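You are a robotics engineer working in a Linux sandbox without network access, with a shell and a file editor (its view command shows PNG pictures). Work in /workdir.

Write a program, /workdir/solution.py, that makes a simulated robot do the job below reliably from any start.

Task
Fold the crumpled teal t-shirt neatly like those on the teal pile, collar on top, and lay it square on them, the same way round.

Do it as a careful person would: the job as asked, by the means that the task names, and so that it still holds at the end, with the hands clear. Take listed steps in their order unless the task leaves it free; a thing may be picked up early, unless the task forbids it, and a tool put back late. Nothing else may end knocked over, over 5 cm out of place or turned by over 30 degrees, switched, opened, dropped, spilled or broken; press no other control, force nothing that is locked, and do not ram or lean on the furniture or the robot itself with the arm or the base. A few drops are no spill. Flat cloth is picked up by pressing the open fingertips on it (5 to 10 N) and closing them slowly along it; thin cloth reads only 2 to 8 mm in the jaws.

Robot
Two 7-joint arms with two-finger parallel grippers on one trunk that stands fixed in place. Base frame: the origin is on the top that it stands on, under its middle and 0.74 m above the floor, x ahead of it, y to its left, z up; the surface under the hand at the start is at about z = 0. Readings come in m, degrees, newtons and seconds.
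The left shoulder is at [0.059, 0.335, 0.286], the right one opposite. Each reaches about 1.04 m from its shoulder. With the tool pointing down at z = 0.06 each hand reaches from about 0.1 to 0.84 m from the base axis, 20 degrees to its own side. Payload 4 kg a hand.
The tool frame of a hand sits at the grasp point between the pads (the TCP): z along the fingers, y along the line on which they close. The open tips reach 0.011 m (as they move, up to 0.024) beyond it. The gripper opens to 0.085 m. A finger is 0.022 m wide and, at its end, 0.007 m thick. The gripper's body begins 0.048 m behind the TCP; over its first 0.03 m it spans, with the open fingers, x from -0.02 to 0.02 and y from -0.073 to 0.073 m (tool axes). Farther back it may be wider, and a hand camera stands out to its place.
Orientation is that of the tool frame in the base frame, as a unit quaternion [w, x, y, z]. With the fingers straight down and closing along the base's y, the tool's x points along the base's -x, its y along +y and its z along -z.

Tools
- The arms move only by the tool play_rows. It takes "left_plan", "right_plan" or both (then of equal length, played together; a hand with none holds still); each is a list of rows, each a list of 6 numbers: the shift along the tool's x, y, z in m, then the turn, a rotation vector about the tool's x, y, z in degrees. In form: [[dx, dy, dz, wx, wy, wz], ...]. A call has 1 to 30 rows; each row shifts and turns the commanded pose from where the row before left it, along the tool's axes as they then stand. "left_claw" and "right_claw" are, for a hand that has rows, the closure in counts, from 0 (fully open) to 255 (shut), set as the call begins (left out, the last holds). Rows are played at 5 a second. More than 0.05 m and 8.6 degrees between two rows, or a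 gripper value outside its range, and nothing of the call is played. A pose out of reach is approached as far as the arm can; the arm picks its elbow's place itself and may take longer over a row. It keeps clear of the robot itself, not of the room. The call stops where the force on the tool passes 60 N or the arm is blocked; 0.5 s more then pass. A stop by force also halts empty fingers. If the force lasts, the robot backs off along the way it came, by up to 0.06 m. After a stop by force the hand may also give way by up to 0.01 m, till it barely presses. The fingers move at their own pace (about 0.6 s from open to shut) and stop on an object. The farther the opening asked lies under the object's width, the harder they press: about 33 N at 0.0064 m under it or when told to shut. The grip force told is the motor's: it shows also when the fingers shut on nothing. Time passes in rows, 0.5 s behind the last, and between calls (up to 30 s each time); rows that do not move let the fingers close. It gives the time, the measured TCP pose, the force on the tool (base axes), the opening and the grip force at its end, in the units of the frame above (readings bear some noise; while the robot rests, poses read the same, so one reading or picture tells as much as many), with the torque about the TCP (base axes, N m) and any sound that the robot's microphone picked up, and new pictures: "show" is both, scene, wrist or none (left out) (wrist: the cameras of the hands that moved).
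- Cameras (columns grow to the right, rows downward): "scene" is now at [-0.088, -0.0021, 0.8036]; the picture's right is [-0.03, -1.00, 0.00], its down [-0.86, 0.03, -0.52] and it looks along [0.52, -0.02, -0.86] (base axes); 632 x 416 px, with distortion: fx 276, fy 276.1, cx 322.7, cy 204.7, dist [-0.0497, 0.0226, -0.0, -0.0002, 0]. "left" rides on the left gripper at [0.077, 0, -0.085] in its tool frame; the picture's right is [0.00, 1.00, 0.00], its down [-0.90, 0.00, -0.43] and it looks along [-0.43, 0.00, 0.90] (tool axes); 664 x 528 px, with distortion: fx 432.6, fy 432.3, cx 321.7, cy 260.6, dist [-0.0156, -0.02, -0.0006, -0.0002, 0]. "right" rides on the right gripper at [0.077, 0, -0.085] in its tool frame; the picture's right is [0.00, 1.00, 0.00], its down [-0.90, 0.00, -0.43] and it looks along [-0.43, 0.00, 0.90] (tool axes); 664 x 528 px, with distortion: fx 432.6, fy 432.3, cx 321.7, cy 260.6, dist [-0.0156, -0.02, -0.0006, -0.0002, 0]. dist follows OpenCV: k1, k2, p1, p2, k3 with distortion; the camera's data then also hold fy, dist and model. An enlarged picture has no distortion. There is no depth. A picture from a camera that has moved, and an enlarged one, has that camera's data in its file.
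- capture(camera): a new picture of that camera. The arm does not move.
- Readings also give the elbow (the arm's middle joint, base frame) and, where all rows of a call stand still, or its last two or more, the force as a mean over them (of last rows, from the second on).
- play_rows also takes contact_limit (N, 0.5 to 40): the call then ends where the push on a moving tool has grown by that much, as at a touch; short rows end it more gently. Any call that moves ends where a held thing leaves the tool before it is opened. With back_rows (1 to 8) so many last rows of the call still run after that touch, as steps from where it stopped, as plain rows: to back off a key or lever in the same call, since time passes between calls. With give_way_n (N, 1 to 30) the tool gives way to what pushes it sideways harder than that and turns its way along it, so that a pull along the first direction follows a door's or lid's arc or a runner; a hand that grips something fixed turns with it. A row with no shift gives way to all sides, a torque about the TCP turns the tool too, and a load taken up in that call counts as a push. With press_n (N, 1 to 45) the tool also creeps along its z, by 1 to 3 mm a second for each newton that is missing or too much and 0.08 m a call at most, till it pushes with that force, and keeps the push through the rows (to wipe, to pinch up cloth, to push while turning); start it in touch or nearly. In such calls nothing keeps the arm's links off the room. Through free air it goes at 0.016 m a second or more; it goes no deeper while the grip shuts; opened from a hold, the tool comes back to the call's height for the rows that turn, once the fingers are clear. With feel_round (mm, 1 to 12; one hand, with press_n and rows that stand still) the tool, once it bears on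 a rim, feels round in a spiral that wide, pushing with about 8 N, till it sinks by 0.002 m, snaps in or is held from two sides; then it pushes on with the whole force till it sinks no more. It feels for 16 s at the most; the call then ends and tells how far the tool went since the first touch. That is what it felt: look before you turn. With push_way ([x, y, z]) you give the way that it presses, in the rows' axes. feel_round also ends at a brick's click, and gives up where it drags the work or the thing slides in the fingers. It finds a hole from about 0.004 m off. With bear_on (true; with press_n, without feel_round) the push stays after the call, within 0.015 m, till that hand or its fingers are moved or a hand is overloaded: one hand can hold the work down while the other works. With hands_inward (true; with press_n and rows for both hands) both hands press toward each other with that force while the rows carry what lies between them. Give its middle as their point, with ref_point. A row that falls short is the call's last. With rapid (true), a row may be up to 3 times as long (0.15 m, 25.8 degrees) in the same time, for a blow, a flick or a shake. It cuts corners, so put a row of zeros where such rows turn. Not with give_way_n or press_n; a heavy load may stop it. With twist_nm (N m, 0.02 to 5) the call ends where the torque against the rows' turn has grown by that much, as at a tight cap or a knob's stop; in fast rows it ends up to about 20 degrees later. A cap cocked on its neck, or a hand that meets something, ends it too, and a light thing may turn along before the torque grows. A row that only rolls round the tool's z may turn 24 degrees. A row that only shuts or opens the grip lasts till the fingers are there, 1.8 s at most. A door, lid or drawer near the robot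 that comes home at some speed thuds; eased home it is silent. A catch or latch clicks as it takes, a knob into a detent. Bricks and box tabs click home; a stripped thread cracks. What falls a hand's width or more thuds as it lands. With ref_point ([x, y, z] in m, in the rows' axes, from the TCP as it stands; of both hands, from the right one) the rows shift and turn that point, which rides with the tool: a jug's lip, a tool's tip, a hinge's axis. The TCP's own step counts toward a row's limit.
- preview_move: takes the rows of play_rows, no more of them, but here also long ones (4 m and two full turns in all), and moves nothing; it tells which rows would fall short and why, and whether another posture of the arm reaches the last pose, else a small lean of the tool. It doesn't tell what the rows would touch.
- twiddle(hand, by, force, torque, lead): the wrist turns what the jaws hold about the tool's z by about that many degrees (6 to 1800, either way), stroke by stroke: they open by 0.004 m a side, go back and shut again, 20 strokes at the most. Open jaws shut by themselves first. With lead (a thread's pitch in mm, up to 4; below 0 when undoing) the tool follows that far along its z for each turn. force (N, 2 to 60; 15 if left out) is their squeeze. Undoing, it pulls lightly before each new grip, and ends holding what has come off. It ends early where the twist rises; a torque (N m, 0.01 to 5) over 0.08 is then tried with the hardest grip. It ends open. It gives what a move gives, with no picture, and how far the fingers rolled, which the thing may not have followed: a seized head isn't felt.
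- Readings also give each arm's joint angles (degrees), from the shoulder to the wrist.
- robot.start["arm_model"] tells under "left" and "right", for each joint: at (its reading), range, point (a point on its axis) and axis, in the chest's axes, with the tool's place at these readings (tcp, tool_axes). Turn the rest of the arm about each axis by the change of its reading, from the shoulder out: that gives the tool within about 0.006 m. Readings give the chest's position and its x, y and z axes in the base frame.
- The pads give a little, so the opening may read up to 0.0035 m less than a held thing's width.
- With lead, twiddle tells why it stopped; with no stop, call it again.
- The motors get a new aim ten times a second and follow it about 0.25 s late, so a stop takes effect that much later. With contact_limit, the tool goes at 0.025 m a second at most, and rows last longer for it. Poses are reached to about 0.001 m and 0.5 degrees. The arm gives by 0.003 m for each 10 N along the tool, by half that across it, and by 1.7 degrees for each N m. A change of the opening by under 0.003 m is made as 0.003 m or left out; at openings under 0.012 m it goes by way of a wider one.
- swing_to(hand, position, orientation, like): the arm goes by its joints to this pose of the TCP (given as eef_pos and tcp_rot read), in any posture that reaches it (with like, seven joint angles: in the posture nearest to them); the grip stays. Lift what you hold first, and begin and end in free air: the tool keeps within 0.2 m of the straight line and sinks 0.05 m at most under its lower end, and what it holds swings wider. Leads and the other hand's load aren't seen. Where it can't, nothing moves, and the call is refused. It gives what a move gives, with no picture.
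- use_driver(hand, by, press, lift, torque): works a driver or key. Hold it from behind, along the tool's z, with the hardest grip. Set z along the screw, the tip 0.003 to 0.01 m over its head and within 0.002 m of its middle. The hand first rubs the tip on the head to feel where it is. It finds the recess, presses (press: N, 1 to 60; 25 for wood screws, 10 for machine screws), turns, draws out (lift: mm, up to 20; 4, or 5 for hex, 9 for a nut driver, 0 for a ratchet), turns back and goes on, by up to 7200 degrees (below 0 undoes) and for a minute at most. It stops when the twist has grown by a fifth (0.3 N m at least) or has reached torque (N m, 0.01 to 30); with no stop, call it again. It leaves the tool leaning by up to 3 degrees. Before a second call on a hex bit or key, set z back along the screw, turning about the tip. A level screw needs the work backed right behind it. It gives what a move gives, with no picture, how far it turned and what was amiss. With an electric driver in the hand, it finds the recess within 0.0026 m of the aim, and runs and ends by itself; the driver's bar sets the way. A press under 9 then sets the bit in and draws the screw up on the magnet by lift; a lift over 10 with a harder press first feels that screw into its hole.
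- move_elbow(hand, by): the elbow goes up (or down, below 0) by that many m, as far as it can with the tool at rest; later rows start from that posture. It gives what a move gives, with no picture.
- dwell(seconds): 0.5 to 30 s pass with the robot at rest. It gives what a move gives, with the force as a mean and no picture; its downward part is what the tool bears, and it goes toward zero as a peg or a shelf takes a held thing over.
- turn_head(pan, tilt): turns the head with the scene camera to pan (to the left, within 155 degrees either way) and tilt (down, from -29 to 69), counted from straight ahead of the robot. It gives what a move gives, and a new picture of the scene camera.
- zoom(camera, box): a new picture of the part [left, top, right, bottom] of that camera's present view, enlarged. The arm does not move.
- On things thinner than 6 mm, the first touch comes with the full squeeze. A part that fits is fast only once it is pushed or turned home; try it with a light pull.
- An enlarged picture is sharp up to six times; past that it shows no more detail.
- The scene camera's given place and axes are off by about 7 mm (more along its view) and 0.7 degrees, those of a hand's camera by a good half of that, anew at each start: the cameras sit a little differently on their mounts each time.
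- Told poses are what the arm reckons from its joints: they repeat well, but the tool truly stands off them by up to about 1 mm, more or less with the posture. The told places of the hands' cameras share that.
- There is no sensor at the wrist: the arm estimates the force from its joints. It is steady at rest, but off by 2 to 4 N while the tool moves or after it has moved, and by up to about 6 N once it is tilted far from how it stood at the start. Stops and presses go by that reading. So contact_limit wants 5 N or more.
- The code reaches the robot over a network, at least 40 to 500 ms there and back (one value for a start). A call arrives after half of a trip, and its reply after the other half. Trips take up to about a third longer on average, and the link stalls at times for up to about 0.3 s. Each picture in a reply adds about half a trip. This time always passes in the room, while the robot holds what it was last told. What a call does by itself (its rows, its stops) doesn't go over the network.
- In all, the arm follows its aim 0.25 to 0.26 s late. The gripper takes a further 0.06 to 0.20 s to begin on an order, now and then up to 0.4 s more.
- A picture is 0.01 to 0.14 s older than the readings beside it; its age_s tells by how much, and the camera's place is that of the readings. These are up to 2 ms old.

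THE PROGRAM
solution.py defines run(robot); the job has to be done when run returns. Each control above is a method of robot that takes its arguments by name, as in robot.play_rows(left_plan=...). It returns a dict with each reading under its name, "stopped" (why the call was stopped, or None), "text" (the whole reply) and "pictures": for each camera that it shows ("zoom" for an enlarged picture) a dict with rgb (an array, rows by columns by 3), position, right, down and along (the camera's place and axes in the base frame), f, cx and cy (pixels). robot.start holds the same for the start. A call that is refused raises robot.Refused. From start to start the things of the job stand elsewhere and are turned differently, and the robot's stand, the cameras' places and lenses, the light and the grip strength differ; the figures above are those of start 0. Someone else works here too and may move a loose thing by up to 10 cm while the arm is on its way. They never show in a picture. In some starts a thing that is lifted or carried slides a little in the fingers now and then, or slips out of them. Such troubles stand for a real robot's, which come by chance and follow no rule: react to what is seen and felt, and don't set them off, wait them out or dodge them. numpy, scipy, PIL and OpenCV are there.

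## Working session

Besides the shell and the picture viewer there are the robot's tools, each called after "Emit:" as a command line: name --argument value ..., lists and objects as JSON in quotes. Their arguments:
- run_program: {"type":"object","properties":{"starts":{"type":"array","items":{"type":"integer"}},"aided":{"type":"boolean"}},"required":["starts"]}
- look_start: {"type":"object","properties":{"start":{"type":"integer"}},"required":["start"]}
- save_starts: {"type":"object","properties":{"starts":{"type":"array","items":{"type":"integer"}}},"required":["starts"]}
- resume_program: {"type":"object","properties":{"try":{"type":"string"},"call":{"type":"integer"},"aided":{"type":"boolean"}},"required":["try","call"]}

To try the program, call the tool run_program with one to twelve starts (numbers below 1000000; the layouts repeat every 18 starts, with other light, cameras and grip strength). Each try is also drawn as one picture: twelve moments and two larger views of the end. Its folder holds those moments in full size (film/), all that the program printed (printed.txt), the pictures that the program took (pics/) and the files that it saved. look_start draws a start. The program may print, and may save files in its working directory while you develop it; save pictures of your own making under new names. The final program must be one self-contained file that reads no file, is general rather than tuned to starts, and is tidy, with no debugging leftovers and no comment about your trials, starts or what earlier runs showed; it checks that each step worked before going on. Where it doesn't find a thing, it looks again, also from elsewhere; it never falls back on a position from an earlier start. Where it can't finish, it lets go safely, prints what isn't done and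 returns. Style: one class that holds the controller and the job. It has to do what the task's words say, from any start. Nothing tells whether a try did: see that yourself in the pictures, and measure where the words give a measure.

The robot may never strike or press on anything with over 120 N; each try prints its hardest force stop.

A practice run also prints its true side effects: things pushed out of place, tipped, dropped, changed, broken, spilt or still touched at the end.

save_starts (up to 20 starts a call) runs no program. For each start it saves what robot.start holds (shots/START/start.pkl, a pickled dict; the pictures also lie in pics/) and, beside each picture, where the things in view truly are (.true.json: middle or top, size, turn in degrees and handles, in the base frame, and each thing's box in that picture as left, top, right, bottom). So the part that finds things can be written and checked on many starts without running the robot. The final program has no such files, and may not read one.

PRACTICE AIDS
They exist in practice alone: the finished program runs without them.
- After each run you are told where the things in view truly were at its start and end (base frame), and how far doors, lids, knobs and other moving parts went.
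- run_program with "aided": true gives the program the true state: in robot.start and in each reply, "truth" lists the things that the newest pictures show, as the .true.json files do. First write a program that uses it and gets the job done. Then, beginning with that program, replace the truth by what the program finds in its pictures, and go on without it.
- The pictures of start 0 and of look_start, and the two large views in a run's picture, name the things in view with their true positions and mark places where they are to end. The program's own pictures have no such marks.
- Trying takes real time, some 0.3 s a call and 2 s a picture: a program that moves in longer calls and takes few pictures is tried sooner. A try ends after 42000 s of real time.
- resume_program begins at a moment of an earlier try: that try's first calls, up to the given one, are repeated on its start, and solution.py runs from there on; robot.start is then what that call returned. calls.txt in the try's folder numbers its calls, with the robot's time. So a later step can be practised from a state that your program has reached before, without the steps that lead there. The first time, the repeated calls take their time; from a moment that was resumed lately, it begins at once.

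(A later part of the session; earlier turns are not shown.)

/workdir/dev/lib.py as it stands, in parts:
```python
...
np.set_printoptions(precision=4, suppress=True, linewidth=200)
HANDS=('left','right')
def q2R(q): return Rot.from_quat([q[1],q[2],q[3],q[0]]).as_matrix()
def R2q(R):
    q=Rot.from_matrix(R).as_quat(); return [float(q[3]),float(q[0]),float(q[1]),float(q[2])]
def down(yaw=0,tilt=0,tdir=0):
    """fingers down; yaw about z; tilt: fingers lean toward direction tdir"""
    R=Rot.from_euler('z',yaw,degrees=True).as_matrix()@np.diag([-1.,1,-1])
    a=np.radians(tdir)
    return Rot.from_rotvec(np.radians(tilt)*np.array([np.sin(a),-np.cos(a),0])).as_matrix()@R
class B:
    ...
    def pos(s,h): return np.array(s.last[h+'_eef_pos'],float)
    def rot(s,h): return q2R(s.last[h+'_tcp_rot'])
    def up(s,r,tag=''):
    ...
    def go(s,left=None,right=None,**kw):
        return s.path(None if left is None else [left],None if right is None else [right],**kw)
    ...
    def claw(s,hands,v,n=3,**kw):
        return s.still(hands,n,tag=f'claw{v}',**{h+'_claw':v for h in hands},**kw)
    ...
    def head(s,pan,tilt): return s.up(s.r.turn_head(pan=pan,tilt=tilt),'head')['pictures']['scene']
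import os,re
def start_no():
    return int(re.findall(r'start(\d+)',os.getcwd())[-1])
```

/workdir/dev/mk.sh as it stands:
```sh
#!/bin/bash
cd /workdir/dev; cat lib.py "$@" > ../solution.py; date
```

```bash
cd /workdir/dev; cat > mont.py <<'EOF'
import sys,glob,os
from PIL import Image, ImageDraw
def mont(files,cols,out,w=None,crop=None):
    ims=[]
    for f in files:
        im=Image.open(f).convert('RGB')
        if crop: im=im.crop(crop)
        if w: im=im.resize((w,int(im.height*w/im.width)),Image.LANCZOS)
        ImageDraw.Draw(im).text((3,3),'/'.join(p for p in f.split('/')[-3:] if p not in('pics','runs')),fill=(255,255,0))
        ims.append(im)
    W=max(i.width for i in ims);H=max(i.height for i in ims)
    M=Image.new('RGB',(W*cols,H*((len(ims)+cols-1)//cols)))
    for k,im in enumerate(ims): M.paste(im,((k%cols)*W,(k//cols)*H))
    M.save(out)
if __name__=='__main__':
    cols=int(sys.argv[1]); w=int(sys.argv[2]); a=sys.argv[3:]; crop=None
    if a[0].startswith('crop='): crop=tuple(int(v) for v in a[0][5:].split(',')); a=a[1:]
    mont(a,cols,'/workdir/pics/m.png',w,crop)
EOF
cd ../runs; ls 003_start0/pics; python3 ../dev/mont.py 3 480 crop=160,40,480,330 $(for s in 0 18 36 54; do ls 003_start$s/pics/*scene.png | tail -3; done)
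```

```text
000_left.json
000_left.png
000_right.json
000_right.png
000_scene.json
000_scene.png
006_scene.json
006_scene.png
007_scene.json
007_scene.png
010_scene.json
010_scene.png
```

View /workdir/pics/m.png

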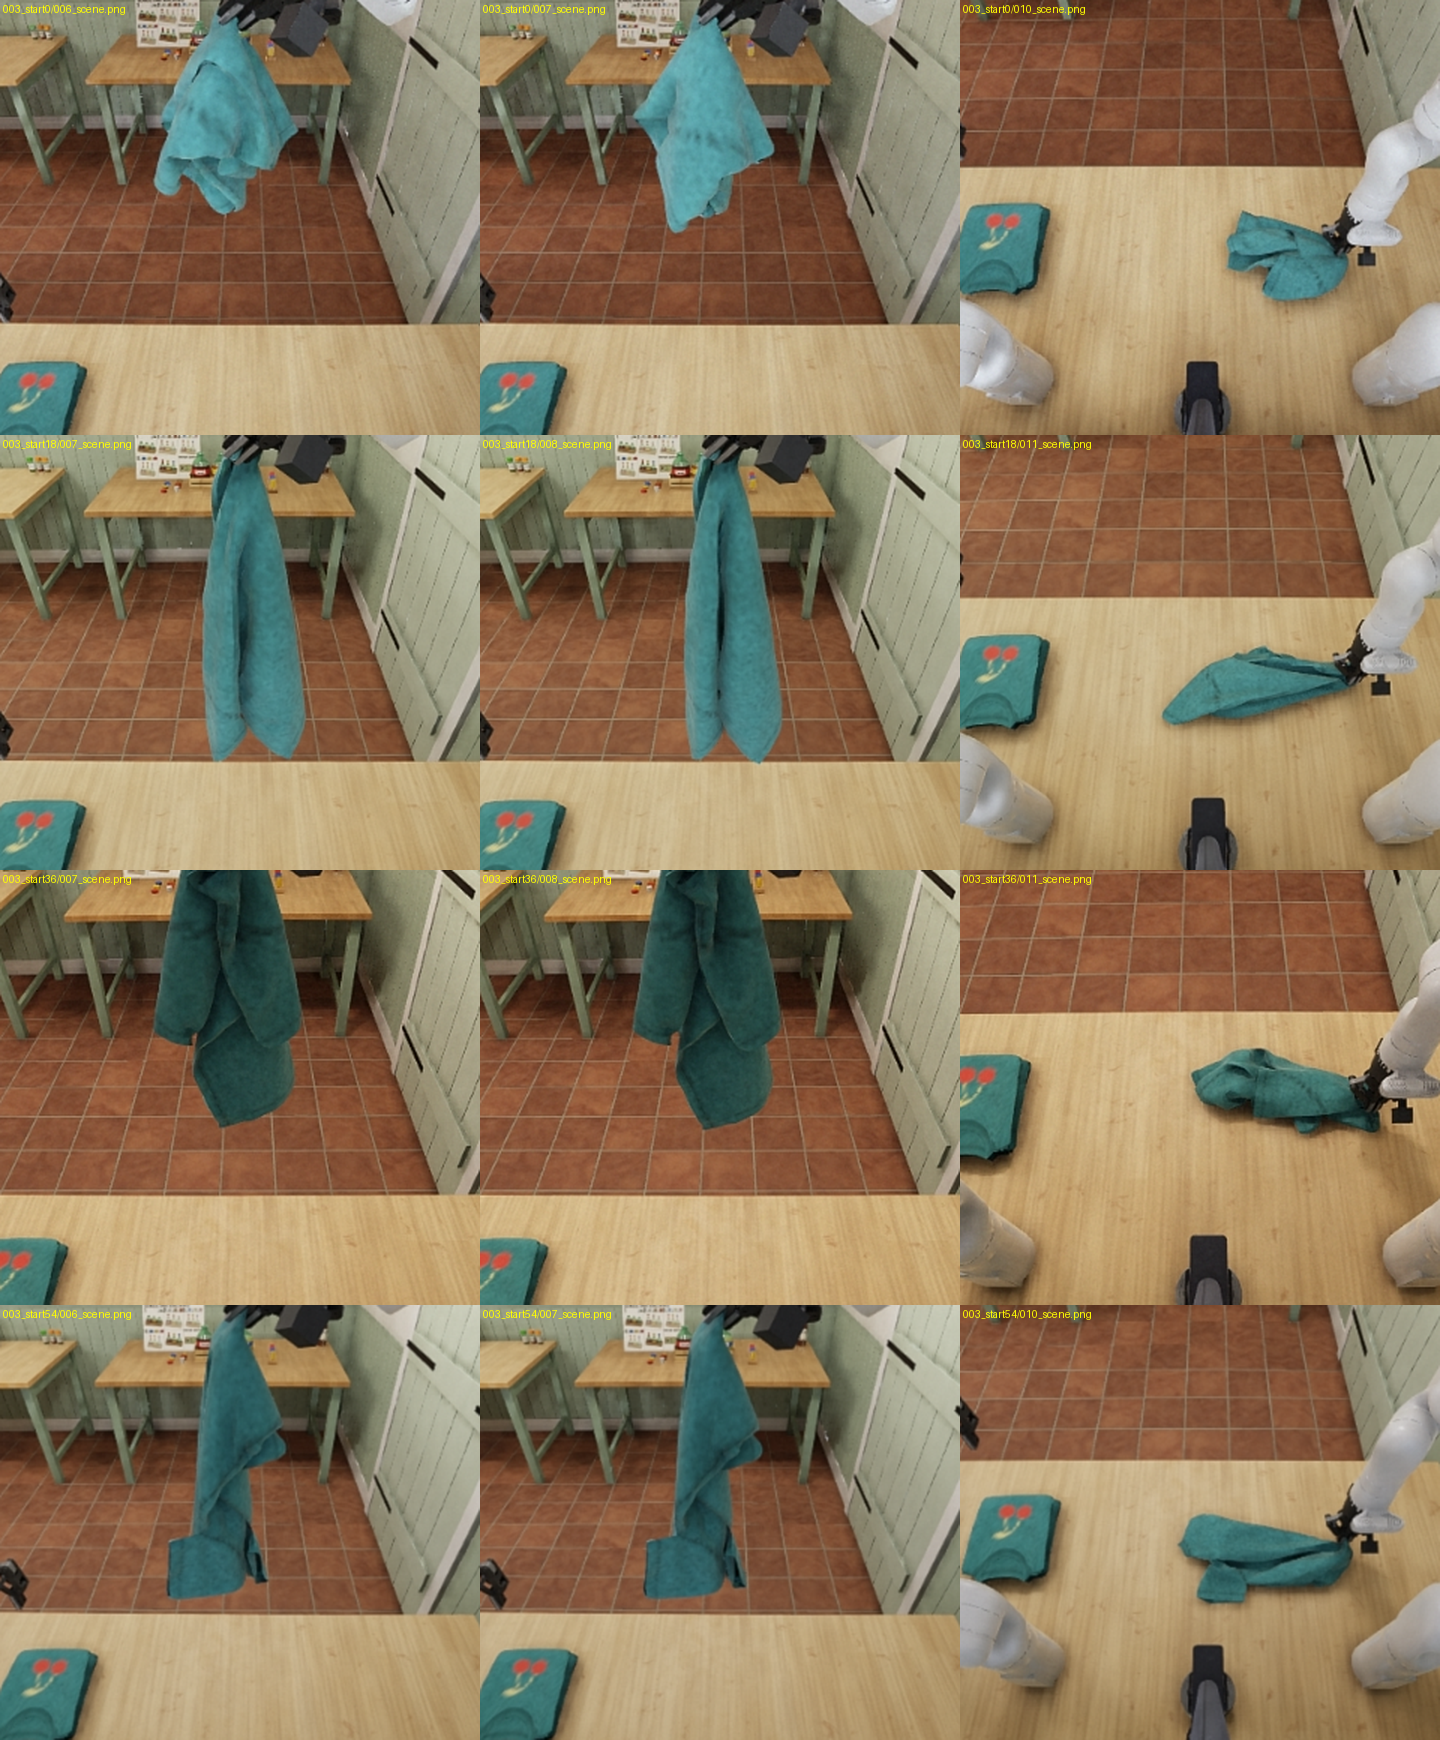

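```bash
cd /workdir/dev; python3 - <<'EOF'
p='lib.py'; s=open(p).read()
s=s.replace("HANDS=('left','right')","""HANDS=('left','right')
import builtins
_log=None
def print(*a):
    global _log
    if _log is None: _log=open('log.txt','a',buffering=1)
    builtins.print(*a,file=_log)""")
s=s.replace("import os,re\n","""    def tr(s): 
        t=s.truth; c=np.array(t['own_corners']); return dict(HA=c[0],HB=c[1],SB=c[2],SA=c[3],N=np.array(t['neck']),C=np.array(t['centre']))
    def zoom(s,box=(-0.0,0.62,-0.38,0.38),tag=''):
        c=s.scene; P=np.array([[x,y,0] for x in box[:2] for y in box[2:]])-c['position']
        u=c['cx']+c['f']*(P@c['right'])/(P@c['along']); v=c['cy']+c['f']*(P@c['down'])/(P@c['along'])
        b=[int(max(0,u.min())),int(max(0,v.min())),int(min(631,u.max())),int(min(415,v.max()))]
        return s.up(s.r.zoom(camera='scene',box=b),'zoom '+tag)['pictures']['zoom']
    def yaw(s,h,a):
        \"\"\"a: closing direction in degrees -> tool yaw within the hand's range\"\"\"
        y=(a-90)%180
        return (y if y<170 else y-180) if h=='left' else (y-180 if y>10 else y)
    def pinch(s,G,w=0.045,z=0.021,tag='pinch'):
        c=int(255*(1-w/0.0855))
        W={}
        for h,(p,a) in G.items():
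            R=down(s.yaw(h,a)); p0=s.pos(h); Rm=Rot.from_matrix([s.rot(h),R]).mean().as_matrix()
            W[h]=[([(p[0]+p0[0])/2,(p[1]+p0[1])/2,max(0.12,(p0[2]+0.1)/2)],down((s.yaw(h,a)+s.cyaw(h))/2)),([p[0],p[1],0.09],R),([p[0],p[1],z+0.02],R),([p[0],p[1],z+0.005],R),([p[0],p[1],z],R)]
        s.path(**W,**{h+'_claw':c for h in G},tag=tag+' down')
        s.claw(list(G),255,n=1,show='wrist')
    def cyaw(s,h):
        y=s.rot(h)[:,1]; a=np.degrees(np.arctan2(-y[0],y[1]))
        return (a+60)%360-60 if h=='left' else (a-60)%360-300
    def release(s,hs,w=0.04):
        s.claw(hs,int(255*(1-w/0.0855)),n=1)
        s.path(**{h:[(s.pos(h)+[0,0,0.1],None)] for h in hs},tag='up')
    def park(s,hs=HANDS):
        s.path(**{h:[([0.36,0.36 if h=='left' else -0.36,0.36],down(45 if h=='left' else -45))] for h in hs},tag='park')
def ang(v): return float(np.degrees(np.arctan2(v[1],v[0])))
def unit(v): v=np.array(v,float); return v/np.linalg.norm(v)
import os,re
""")
open(p,'w').write(s)
EOF
cat > e3.py <<'EOF'
def lay2(b,d,way,H=0.42,L=0.36,x0=0.33,stretch=True):
    yl,yr=b.cyaw('left'),b.cyaw('right')
    def P(x,z,d,t=0): return dict(left=([x,d/2,z],down(b.ly,t,-20)),right=([x,-d/2,z],down(b.ry,t,20)))
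    def path(ps,**k): return b.path(left=[p['left'] for p in ps],right=[p['right'] for p in ps],**k)
    pl,pr=b.pos('left'),b.pos('right'); d0=min(d,np.linalg.norm(pl-pr))
    path([dict(left=(pl+[0,0,0.15],None),right=(pr+[0,0,0.15],None)),P(x0,H,d0,10)],tag='lift')
    if stretch:
        p=P(x0,H,d+0.1,10); b.go(**p,contact_limit=5,step=0.01,tag='stretch')
        d=np.linalg.norm(b.pos('left')-b.pos('right'))-0.015; print('span',d)
    b.head(0,45)
    xs=x0-way*L/2
    path([P(xs-way*0.03,H-0.03,d,5),P(xs,L-0.01,d),P(xs+way*0.12,L-0.08,d),P(xs+way*(L-0.04),0.10,d),P(xs+way*(L+0.01),0.035,d)],tag='lay')
    b.release(HANDS); b.park(); b.scene=b.head(0,62); b.zoom(tag='laid')
def two(b,pa,pb,ca,cb,inset=0.02,across=True):
    if pa[1]<pb[1]: pa,pb,ca,cb=pb,pa,cb,ca
    G={}
    for h,p,c in (('left',pa,ca),('right',pb,cb)):
        u=unit((c-p)[:2]); G[h]=(p[:2]+inset*u,ang(pa-pb)+(90 if across else 0))
    b.pinch(G)
    b.ly=90*round(b.cyaw('left')/90); b.ry=90*round(b.cyaw('right')/90)
def run(robot):
    b=B(robot); k=start_no()//18
    b.scene=b.head(0,62); b.park(['left'])
    b.pinch({'right':([0.288,0.108],20)})
    b.path(right=[([0.30,0.10,0.25],down(-80,10,60)),([0.33,0.18,0.5],down(-90,30,60)),([0.33,0.18,0.43],down(-90,20,60)),([0.33,0.0,0.28],down(-90,10,60)),([0.33,-0.22,0.05],down(-90))],tag='line')
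    b.zoom(tag='line'); T=b.tr()
    tgt={0:'SB',1:'SB',2:'HB',3:'HB',4:'HA',5:'SB',6:'SB',7:'HB'}[k]
    u=unit((T['C']-T[tgt])[:2])
    b.pinch({'left':(T[tgt][:2]+0.02*u,90 if k in (6,7) else 0)})
    b.ly=90*round(b.cyaw('left')/90); b.ry=-90
    lay2(b,0.25 if k==4 else 0.33 if k==5 else 0.38,1 if k%2==0 else -1,stretch=k!=5,L=0.3 if tgt!='HB' else 0.25)
    T=b.tr()
    if k in (0,3,5):
        two(b,T['HA'],T['HB'],T['C'],T['C'],inset=0.025,across=k!=5); lay2(b,0.22,1 if k!=3 else -1)
    elif k in (1,6):
        two(b,(T['N']+T['SA'])/2,(T['N']+T['SB'])/2,T['C'],T['C'],inset=0.0,across=k==1); lay2(b,0.2,1 if k==1 else -1)
    elif k in (2,7):
        two(b,T['SA'],T['SB'],T['C'],T['C']); lay2(b,0.38,-1,L=0.3)
    else:
        two(b,T['HB'],T['SB'],T['C'],T['C']); lay2(b,0.25,-1)
    b.go(right=([0.43,0.0,0.42],down(0,25,180)),right_claw=0,show='wrist')
EOF
./mk.sh e3.py; python3 -m py_compile ../solution.py
```

```text
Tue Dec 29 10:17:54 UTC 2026
```

Emit:
run_program --starts '[0,18,36,54,72,90,108,126]' --aided true

```text
start 0: the program ran to its end; ended at 75 s after 29 calls; force stops 0; side effects: none; picture: runs/004_start0/film.png
truly, at the start (base frame, m): teal t-shirt middle [0.361, 0.02, 0.026], its own corners (two of the hem, then the upper outer ends) [[0.344, 0.029, 0.001], [0.37, -0.033, 0.001], [0.387, -0.071, 0.005], [0.305, 0.101, 0.001]], the middle of its top edge [0.346, -0.094, 0.001], 23% lying open; folded teal t-shirt middle [0.332, 0.443, 0.031], turned 91.0 degrees; folded teal t-shirt middle [0.334, 0.44, 0.01], turned 89.0 degrees
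truly, at the end (base frame, m): teal t-shirt middle [0.342, 0.005, 0.004], its own corners (two of the hem, then the upper outer ends) [[0.546, -0.158, 0.017], [0.554, 0.134, 0.023], [0.213, 0.164, 0.019], [0.21, -0.197, 0.007]], the middle of its top edge [0.185, 0.026, 0.002], 90% lying open; folded teal t-shirt middle [0.332, 0.443, 0.031], turned 91.0 degrees; folded teal t-shirt middle [0.334, 0.44, 0.01], turned 89.0 degrees

start 18: the program ran to its end; ended at 74 s after 29 calls; force stops 0; side effects: none; picture: runs/004_start18/film.png
truly, at the start (base frame, m): teal t-shirt middle [0.361, 0.02, 0.026], its own corners (two of the hem, then the upper outer ends) [[0.344, 0.029, 0.001], [0.37, -0.033, 0.001], [0.387, -0.071, 0.005], [0.305, 0.101, 0.001]], the middle of its top edge [0.346, -0.094, 0.001], 23% lying open; folded teal t-shirt middle [0.332, 0.443, 0.031], turned 91.0 degrees; folded teal t-shirt middle [0.334, 0.44, 0.01], turned 89.0 degrees
truly, at the end (base frame, m): teal t-shirt middle [0.474, -0.003, 0.011], its own corners (two of the hem, then the upper outer ends) [[0.306, -0.053, 0.002], [0.398, 0.16, 0.002], [0.413, 0.173, 0.007], [0.519, -0.17, 0.001]], the middle of its top edge [0.437, -0.033, 0.027], 46% lying open; folded teal t-shirt middle [0.332, 0.443, 0.031], turned 91.0 degrees; folded teal t-shirt middle [0.334, 0.44, 0.01], turned 89.0 degrees

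start 36: the program ran to its end; ended at 76 s after 29 calls; force stops 0; side effects: none; picture: runs/004_start36/film.png
truly, at the start (base frame, m): teal t-shirt middle [0.361, 0.02, 0.026], its own corners (two of the hem, then the upper outer ends) [[0.344, 0.029, 0.001], [0.37, -0.033, 0.001], [0.387, -0.071, 0.005], [0.305, 0.101, 0.001]], the middle of its top edge [0.346, -0.094, 0.001], 23% lying open; folded teal t-shirt middle [0.332, 0.443, 0.031], turned 91.0 degrees; folded teal t-shirt middle [0.334, 0.44, 0.01], turned 89.0 degrees
truly, at the end (base frame, m): teal t-shirt middle [0.265, -0.04, 0.008], its own corners (two of the hem, then the upper outer ends) [[0.426, -0.204, 0.002], [0.472, 0.093, 0.01], [0.245, 0.204, 0.004], [0.194, -0.263, 0.001]], the middle of its top edge [0.142, -0.015, 0.002], 69% lying open; folded teal t-shirt middle [0.332, 0.443, 0.031], turned 91.0 degrees; folded teal t-shirt middle [0.334, 0.44, 0.01], turned 89.0 degrees

start 54: the program ran to its end; ended at 76 s after 29 calls; force stops 0; side effects: none; picture: runs/004_start54/film.png
truly, at the start (base frame, m): teal t-shirt middle [0.361, 0.02, 0.026], its own corners (two of the hem, then the upper outer ends) [[0.344, 0.029, 0.001], [0.37, -0.033, 0.001], [0.387, -0.071, 0.005], [0.305, 0.101, 0.001]], the middle of its top edge [0.346, -0.094, 0.001], 23% lying open; folded teal t-shirt middle [0.332, 0.443, 0.031], turned 91.0 degrees; folded teal t-shirt middle [0.334, 0.44, 0.01], turned 89.0 degrees
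truly, at the end (base frame, m): teal t-shirt middle [0.272, -0.019, 0.009], its own corners (two of the hem, then the upper outer ends) [[0.375, -0.004, 0.013], [0.23, 0.24, 0.014], [0.468, 0.064, 0.01], [0.216, -0.178, 0.039]], the middle of its top edge [0.336, -0.127, 0.002], 51% lying open; folded teal t-shirt middle [0.332, 0.443, 0.031], turned 91.0 degrees; folded teal t-shirt middle [0.334, 0.44, 0.01], turned 89.0 degrees

start 72: the program ran to its end; ended at 74 s after 29 calls; force stops 2, the hardest at 78 N; side effects: none; picture: runs/004_start72/film.png
truly, at the start (base frame, m): teal t-shirt middle [0.361, 0.02, 0.026], its own corners (two of the hem, then the upper outer ends) [[0.344, 0.029, 0.001], [0.37, -0.033, 0.001], [0.387, -0.071, 0.005], [0.305, 0.101, 0.001]], the middle of its top edge [0.346, -0.094, 0.001], 23% lying open; folded teal t-shirt middle [0.332, 0.443, 0.031], turned 91.0 degrees; folded teal t-shirt middle [0.334, 0.44, 0.01], turned 89.0 degrees
truly, at the end (base frame, m): teal t-shirt middle [0.419, 0.031, 0.011], its own corners (two of the hem, then the upper outer ends) [[0.557, 0.135, 0.002], [0.348, 0.21, 0.009], [0.284, 0.124, 0.001], [0.493, -0.115, 0.021]], the middle of its top edge [0.308, -0.043, 0.023], 53% lying open; folded teal t-shirt middle [0.332, 0.443, 0.031], turned 91.0 degrees; folded teal t-shirt middle [0.334, 0.44, 0.01], turned 89.0 degrees

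start 90: the program ran to its end; ended at 74 s after 28 calls; force stops 0; side effects: none; picture: runs/004_start90/film.png
truly, at the start (base frame, m): teal t-shirt middle [0.361, 0.02, 0.026], its own corners (two of the hem, then the upper outer ends) [[0.344, 0.029, 0.001], [0.37, -0.033, 0.001], [0.387, -0.071, 0.005], [0.305, 0.101, 0.001]], the middle of its top edge [0.346, -0.094, 0.001], 23% lying open; folded teal t-shirt middle [0.332, 0.443, 0.031], turned 91.0 degrees; folded teal t-shirt middle [0.334, 0.44, 0.01], turned 89.0 degrees
truly, at the end (base frame, m): teal t-shirt middle [0.21, 0.013, 0.015], its own corners (two of the hem, then the upper outer ends) [[0.386, 0.01, 0.013], [0.217, 0.218, 0.002], [0.198, 0.182, 0.015], [0.217, -0.178, 0.016]], the middle of its top edge [0.167, 0.003, 0.002], 42% lying open; folded teal t-shirt middle [0.332, 0.443, 0.031], turned 91.0 degrees; folded teal t-shirt middle [0.334, 0.44, 0.01], turned 89.0 degrees

start 108: the program ran to its end; ended at 75 s after 29 calls; force stops 0; side effects: none; picture: runs/004_start108/film.png
truly, at the start (base frame, m): teal t-shirt middle [0.361, 0.02, 0.026], its own corners (two of the hem, then the upper outer ends) [[0.344, 0.029, 0.001], [0.37, -0.033, 0.001], [0.387, -0.071, 0.005], [0.305, 0.101, 0.001]], the middle of its top edge [0.346, -0.094, 0.001], 23% lying open; folded teal t-shirt middle [0.332, 0.443, 0.031], turned 91.0 degrees; folded teal t-shirt middle [0.334, 0.44, 0.01], turned 89.0 degrees
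truly, at the end (base frame, m): teal t-shirt middle [0.187, 0.02, 0.012], its own corners (two of the hem, then the upper outer ends) [[0.237, 0.095, 0.002], [0.248, 0.14, 0.002], [0.216, 0.166, 0.008], [0.23, -0.157, 0.02]], the middle of its top edge [0.091, -0.003, 0.006], 42% lying open; folded teal t-shirt middle [0.332, 0.443, 0.031], turned 91.0 degrees; folded teal t-shirt middle [0.334, 0.44, 0.01], turned 89.0 degrees

start 126: the program ran to its end; ended at 68 s after 29 calls; force stops 0; side effects: none; picture: runs/004_start126/film.png
truly, at the start (base frame, m): teal t-shirt middle [0.361, 0.02, 0.026], its own corners (two of the hem, then the upper outer ends) [[0.344, 0.029, 0.001], [0.37, -0.033, 0.001], [0.387, -0.071, 0.005], [0.305, 0.101, 0.001]], the middle of its top edge [0.346, -0.094, 0.001], 23% lying open; folded teal t-shirt middle [0.332, 0.443, 0.031], turned 91.0 degrees; folded teal t-shirt middle [0.334, 0.44, 0.01], turned 89.0 degrees
truly, at the end (base frame, m): teal t-shirt middle [0.255, -0.058, 0.009], its own corners (two of the hem, then the upper outer ends) [[0.375, -0.234, 0.012], [0.485, 0.057, 0.002], [0.196, 0.171, 0.022], [0.112, -0.181, 0.001]], the middle of its top edge [0.244, -0.073, 0.023], 62% lying open; folded teal t-shirt middle [0.332, 0.443, 0.031], turned 91.0 degrees; folded teal t-shirt middle [0.334, 0.44, 0.01], turned 89.0 degrees
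```

```bash
cd /workdir/runs; for d in 004*; do echo $d $(grep -v '^  ' $d/log.txt | tail -1 | cut -c1-30) $(ls $d/pics/*.png | xargs -n1 basename | tail -n +4 | sed 's/.png//' | tr '\n' ' '); done; grep -v truth 004_start0/log.txt | cut -c1-200
```

```text
004_start0 29[] t=74.6 w=1410 stop=None 001_scene 005_right 008_zoom 010_left 015_scene 021_scene 022_zoom 025_left 025_right 030_scene 036_scene 037_zoom 038_right
004_start108 29[] t=74.7 w=1940 stop=None 001_scene 005_right 008_zoom 010_left 015_scene 021_scene 022_zoom 024_left 024_right 028_scene 034_scene 035_zoom 036_right
004_start126 29[] t=67.5 w=1567 stop=None 001_scene 005_right 008_zoom 010_left 015_scene 021_scene 022_zoom 024_left 024_right 029_scene 036_scene 037_zoom 038_right
004_start18 29[] t=73.9 w=1957 stop=None 001_scene 005_right 008_zoom 010_left 015_scene 022_scene 023_zoom 025_left 025_right 030_scene 036_scene 037_zoom 038_right
004_start36 29[] t=75.7 w=1710 stop=None 001_scene 005_right 008_zoom 010_left 015_scene 022_scene 023_zoom 025_left 025_right 030_scene 037_scene 038_zoom 039_right
004_start54 29[] t=76.1 w=914 stop=None l 001_scene 005_right 008_zoom 010_left 015_scene 022_scene 023_zoom 025_left 025_right 030_scene 037_scene 038_zoom 039_right
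004_start72 29[] t=73.9 w=1029 stop=None 001_scene 005_right 008_zoom 010_left 015_scene 021_scene 022_zoom 024_left 024_right 028_scene 035_scene 036_zoom 037_right
004_start90 28[] t=73.4 w=1115 stop=None 001_scene 005_right 008_zoom 010_left 013_scene 020_scene 021_zoom 023_left 023_right 028_scene 035_scene 036_zoom 037_right
1[head] t=1.1 w=3 stop=None  l: [0.3956 0.2349 0.3258] F[ 0.1  0.2 -0.1] o=0.0852 g=0.1 r: [ 0.4529 -0.0781  0.3292] F[-0.2  0.2  0.5] o=0.0852 g=0.0
2[park] t=3.2 w=7 stop=None  l: [0.3601 0.3602 0.3602] F[ 1.8 -1.2  0. ] o=0.0852 g=0.1 r: [ 0.4529 -0.0781  0.3292] F[-0.4  0.1  0.6] o=0.0852 g=0.0
3[pinch down] t=6.6 w=28 stop=None  l: [0.36   0.3603 0.3603] F[ 2.1 -1.3  0. ] o=0.0852 g=0.0 r: [0.2895 0.1095 0.0248] F[0.3 1.  7.3] o=0.046 g=1.2
4[claw255] t=8.3 w=69 stop=None  l: [0.36   0.3603 0.3602] F[ 1.9 -1.3  0. ] o=0.0852 g=0.0 r: [0.2904 0.1108 0.0276] F[ 1.1  1.3 10.5] o=0.0044 g=33.0
5[line] t=14.4 w=197 stop=None  l: [0.36   0.3603 0.3603] F[ 1.2 -1.4  0. ] o=0.0852 g=0.0 r: [ 0.328  -0.2228  0.0462] F[1.  2.7 1. ] o=0.004 g=32.8
6[zoom line] t=14.4 w=201 stop=None  l: [0.36   0.3603 0.3603] F[ 1.2 -1.4  0. ] o=0.0852 g=0.0 r: [ 0.328  -0.2228  0.0462] F[1.  2.7 1. ] o=0.004 g=32.8
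7[pinch down] t=18.1 w=270 stop=None  l: [0.2573 0.1047 0.0237] F[-0.7  0.8 10. ] o=0.046 g=1.6 r: [ 0.3282 -0.2223  0.0465] F[ 1.3  3.3 -0.1] o=0.004 g=33.0
8[claw255] t=19.9 w=322 stop=None  l: [0.2581 0.1031 0.026 ] F[ 1.8  0.9 17.2] o=0.0036 g=32.9 r: [ 0.3282 -0.2223  0.0465] F[1.3 3.4 0. ] o=0.004 g=32.4
9[lift] t=22.8 w=392 stop=None  l: [0.333  0.1639 0.4138] F[-1.3 -0.6 -1.4] o=0.0036 g=33.2 r: [ 0.3305 -0.1672  0.4199] F[0.7 0.4 0. ] o=0.004 g=32.8
10[stretch] t=25.7 w=473 stop=stopped in row 6 (right hand): the force  l: [0.3309 0.211  0.418 ] F[-1.5 -2.9 -2.2] o=0.0036 g=32.6 r: [ 0.3304 -0.2122  0.4194] F[1.1 4.8 0.3] o=0.004 g=33.1
span 0.40820261105054634
11[head] t=27.0 w=519 stop=None  l: [0.3308 0.2112 0.418 ] F[-1.5 -3.  -2.1] o=0.0036 g=32.4 r: [ 0.3304 -0.2121  0.4194] F[1.2 4.8 0.3] o=0.004 g=32.9
12[lay] t=31.5 w=652 stop=None  l: [0.4889 0.2041 0.0349] F[-0.7 -2.6 -0.6] o=0.0036 g=32.3 r: [ 0.4915 -0.207   0.0363] F[-0.7  5.1  2.5] o=0.004 g=33.1
13[claw135] t=32.7 w=683 stop=None  l: [0.4887 0.2043 0.0347] F[ 0.8 -1.2 -0.7] o=0.0396 g=0.1 r: [ 0.4908 -0.2076  0.0354] F[0.2 2.3 0.2] o=0.04 g=0.1
14[up] t=34.0 w=700 stop=None  l: [0.4894 0.2047 0.135 ] F[-0.4 -1.3 -1.5] o=0.0396 g=0.2 r: [ 0.4906 -0.2073  0.1361] F[-0.4  1.2  0.3] o=0.04 g=0.1
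15[park] t=36.8 w=704 stop=None  l: [0.3608 0.3589 0.3604] F[ 0.2 -0.2 -2.4] o=0.0396 g=0.0 r: [ 0.3612 -0.3593  0.3591] F[ 0.1  0.8 -0.5] o=0.04 g=0.0
16[head] t=38.1 w=708 stop=None  l: [0.3608 0.3589 0.3603] F[ 0.1 -0.3 -2.4] o=0.0396 g=0.2 r: [ 0.3612 -0.3593  0.3598] F[-0.5  1.1 -1.2] o=0.04 g=0.0
17[zoom laid] t=38.1 w=709 stop=None  l: [0.3608 0.3589 0.3603] F[ 0.1 -0.3 -2.4] o=0.0396 g=0.2 r: [ 0.3612 -0.3593  0.3598] F[-0.5  1.1 -1.2] o=0.04 g=0.0
18[pinch down] t=45.7 w=743 stop=None  l: [0.2358 0.071  0.0235] F[-0.7  2.1  7. ] o=0.0452 g=1.3 r: [ 0.2561 -0.2074  0.0234] F[0.3 0.8 7.9] o=0.0456 g=1.4
19[claw255] t=51.4 w=905 stop=None  l: [0.2377 0.07   0.0262] F[ 2.   0.4 11.1] o=0.0068 g=4.5 r: [ 0.2576 -0.207   0.0261] F[ 2.6 -0.1 13.6] o=0.0036 g=33.1
20[lift] t=55.0 w=1031 stop=None  l: [0.3316 0.1098 0.4138] F[-0.2 -0.2 -1.2] o=0.0036 g=32.5 r: [ 0.3289 -0.1108  0.4126] F[0.3 1.8 0.5] o=0.0032 g=32.6
21[stretch] t=57.9 w=1120 stop=stopped in row 6 (right hand): the force  l: [0.3295 0.1547 0.4199] F[ 0.1 -2.2 -1.6] o=0.0036 g=33.1 r: [ 0.3299 -0.1543  0.4199] F[0.8 5.1 0.7] o=0.0032 g=32.7
span 0.2940002588995679
22[head] t=59.2 w=1163 stop=None  l: [0.3294 0.1548 0.42  ] F[ 0.1 -2.2 -1.6] o=0.0036 g=32.2 r: [ 0.3299 -0.1543  0.4199] F[0.9 5.4 0.9] o=0.0032 g=32.5
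23[lay] t=63.7 w=1298 stop=None  l: [0.5208 0.1482 0.0341] F[-1.1 -1.2 -0.4] o=0.0036 g=33.1 r: [ 0.5205 -0.1501  0.0355] F[-1.   3.5  0.4] o=0.0032 g=33.1
24[claw135] t=65.6 w=1348 stop=None  l: [0.5205 0.1483 0.0337] F[-0.5  1.1 -0.8] o=0.0396 g=0.0 r: [ 0.5205 -0.1505  0.0353] F[-0.4  1.6  1.3] o=0.0404 g=0.0
25[up] t=67.0 w=1385 stop=None  l: [0.5202 0.1486 0.1342] F[ 0.4  0.9 -0.9] o=0.0396 g=0.1 r: [ 0.5205 -0.1494  0.136 ] F[1.2 1.5 1. ] o=0.0404 g=0.1
26[park] t=69.2 w=1393 stop=None  l: [0.3604 0.3609 0.3601] F[ 0.7  0.7 -1. ] o=0.0396 g=0.1 r: [ 0.3598 -0.3602  0.3606] F[ 0.6  2.8 -0.5] o=0.0404 g=0.1
27[head] t=70.5 w=1397 stop=None  l: [0.3607 0.3609 0.3592] F[ 1.8  0.9 -0.7] o=0.0396 g=0.0 r: [ 0.3602 -0.3601  0.3603] F[ 0.4  1.3 -0.3] o=0.0404 g=0.1
28[zoom laid] t=70.5 w=1399 stop=None  l: [0.3607 0.3609 0.3592] F[ 1.8  0.9 -0.7] o=0.0396 g=0.0 r: [ 0.3602 -0.3601  0.3603] F[ 0.4  1.3 -0.3] o=0.0404 g=0.1
29[] t=74.6 w=1410 stop=None  l: [0.3606 0.3609 0.3592] F[ 1.6  1.  -0.6] o=0.0396 g=0.0 r: [ 0.4176 -0.0582  0.4104] F[1.  1.  0.7] o=0.0852 g=0.0
     ! right hand out of reach, approached as far as the arm can: row 8 (row 8: joint 6 at its end (1 is at the shoulder); short by 0.018 m and 3.0 degrees)
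```

```bash
cd /workdir/runs; cat > ../dev/pick.py <<'EOF'
import sys,glob
# usage: pick.py rundir cam index
for spec in sys.argv[2:]:
    cam,i=spec.split(':'); print(sorted(glob.glob(f'{sys.argv[1]}/pics/*_{cam}.png'))[int(i)])
EOF
python3 - <<'EOF'
import glob,sys
sys.path.insert(0,'/workdir/dev')
from PIL import Image, ImageDraw
def g(s,cam,i): return sorted(glob.glob(f'/workdir/runs/004_start{s}/pics/*_{cam}.png'))[i]
print(Image.open(g(0,'zoom',0)).size)
for part,ss in enumerate([(0,18,36,54),(72,90,108,126)]):
    M=Image.new('RGB',(5*380,4*300))
    for r,s in enumerate(ss):
        for c,(cam,i) in enumerate([('zoom',0),('scene',2),('zoom',1),('scene',4),('zoom',2)]):
            im=Image.open(g(s,cam,i)).convert('RGB')
            if cam=='scene': im=im.crop((170,80,470,316))
            im=im.resize((380,300),Image.LANCZOS); ImageDraw.Draw(im).text((3,3),f'{s}',fill=(255,255,0)); M.paste(im,(c*380,r*300))
    M.save(f'/workdir/pics/a{part}.png')
EOF
```

```text
(632, 415)
```

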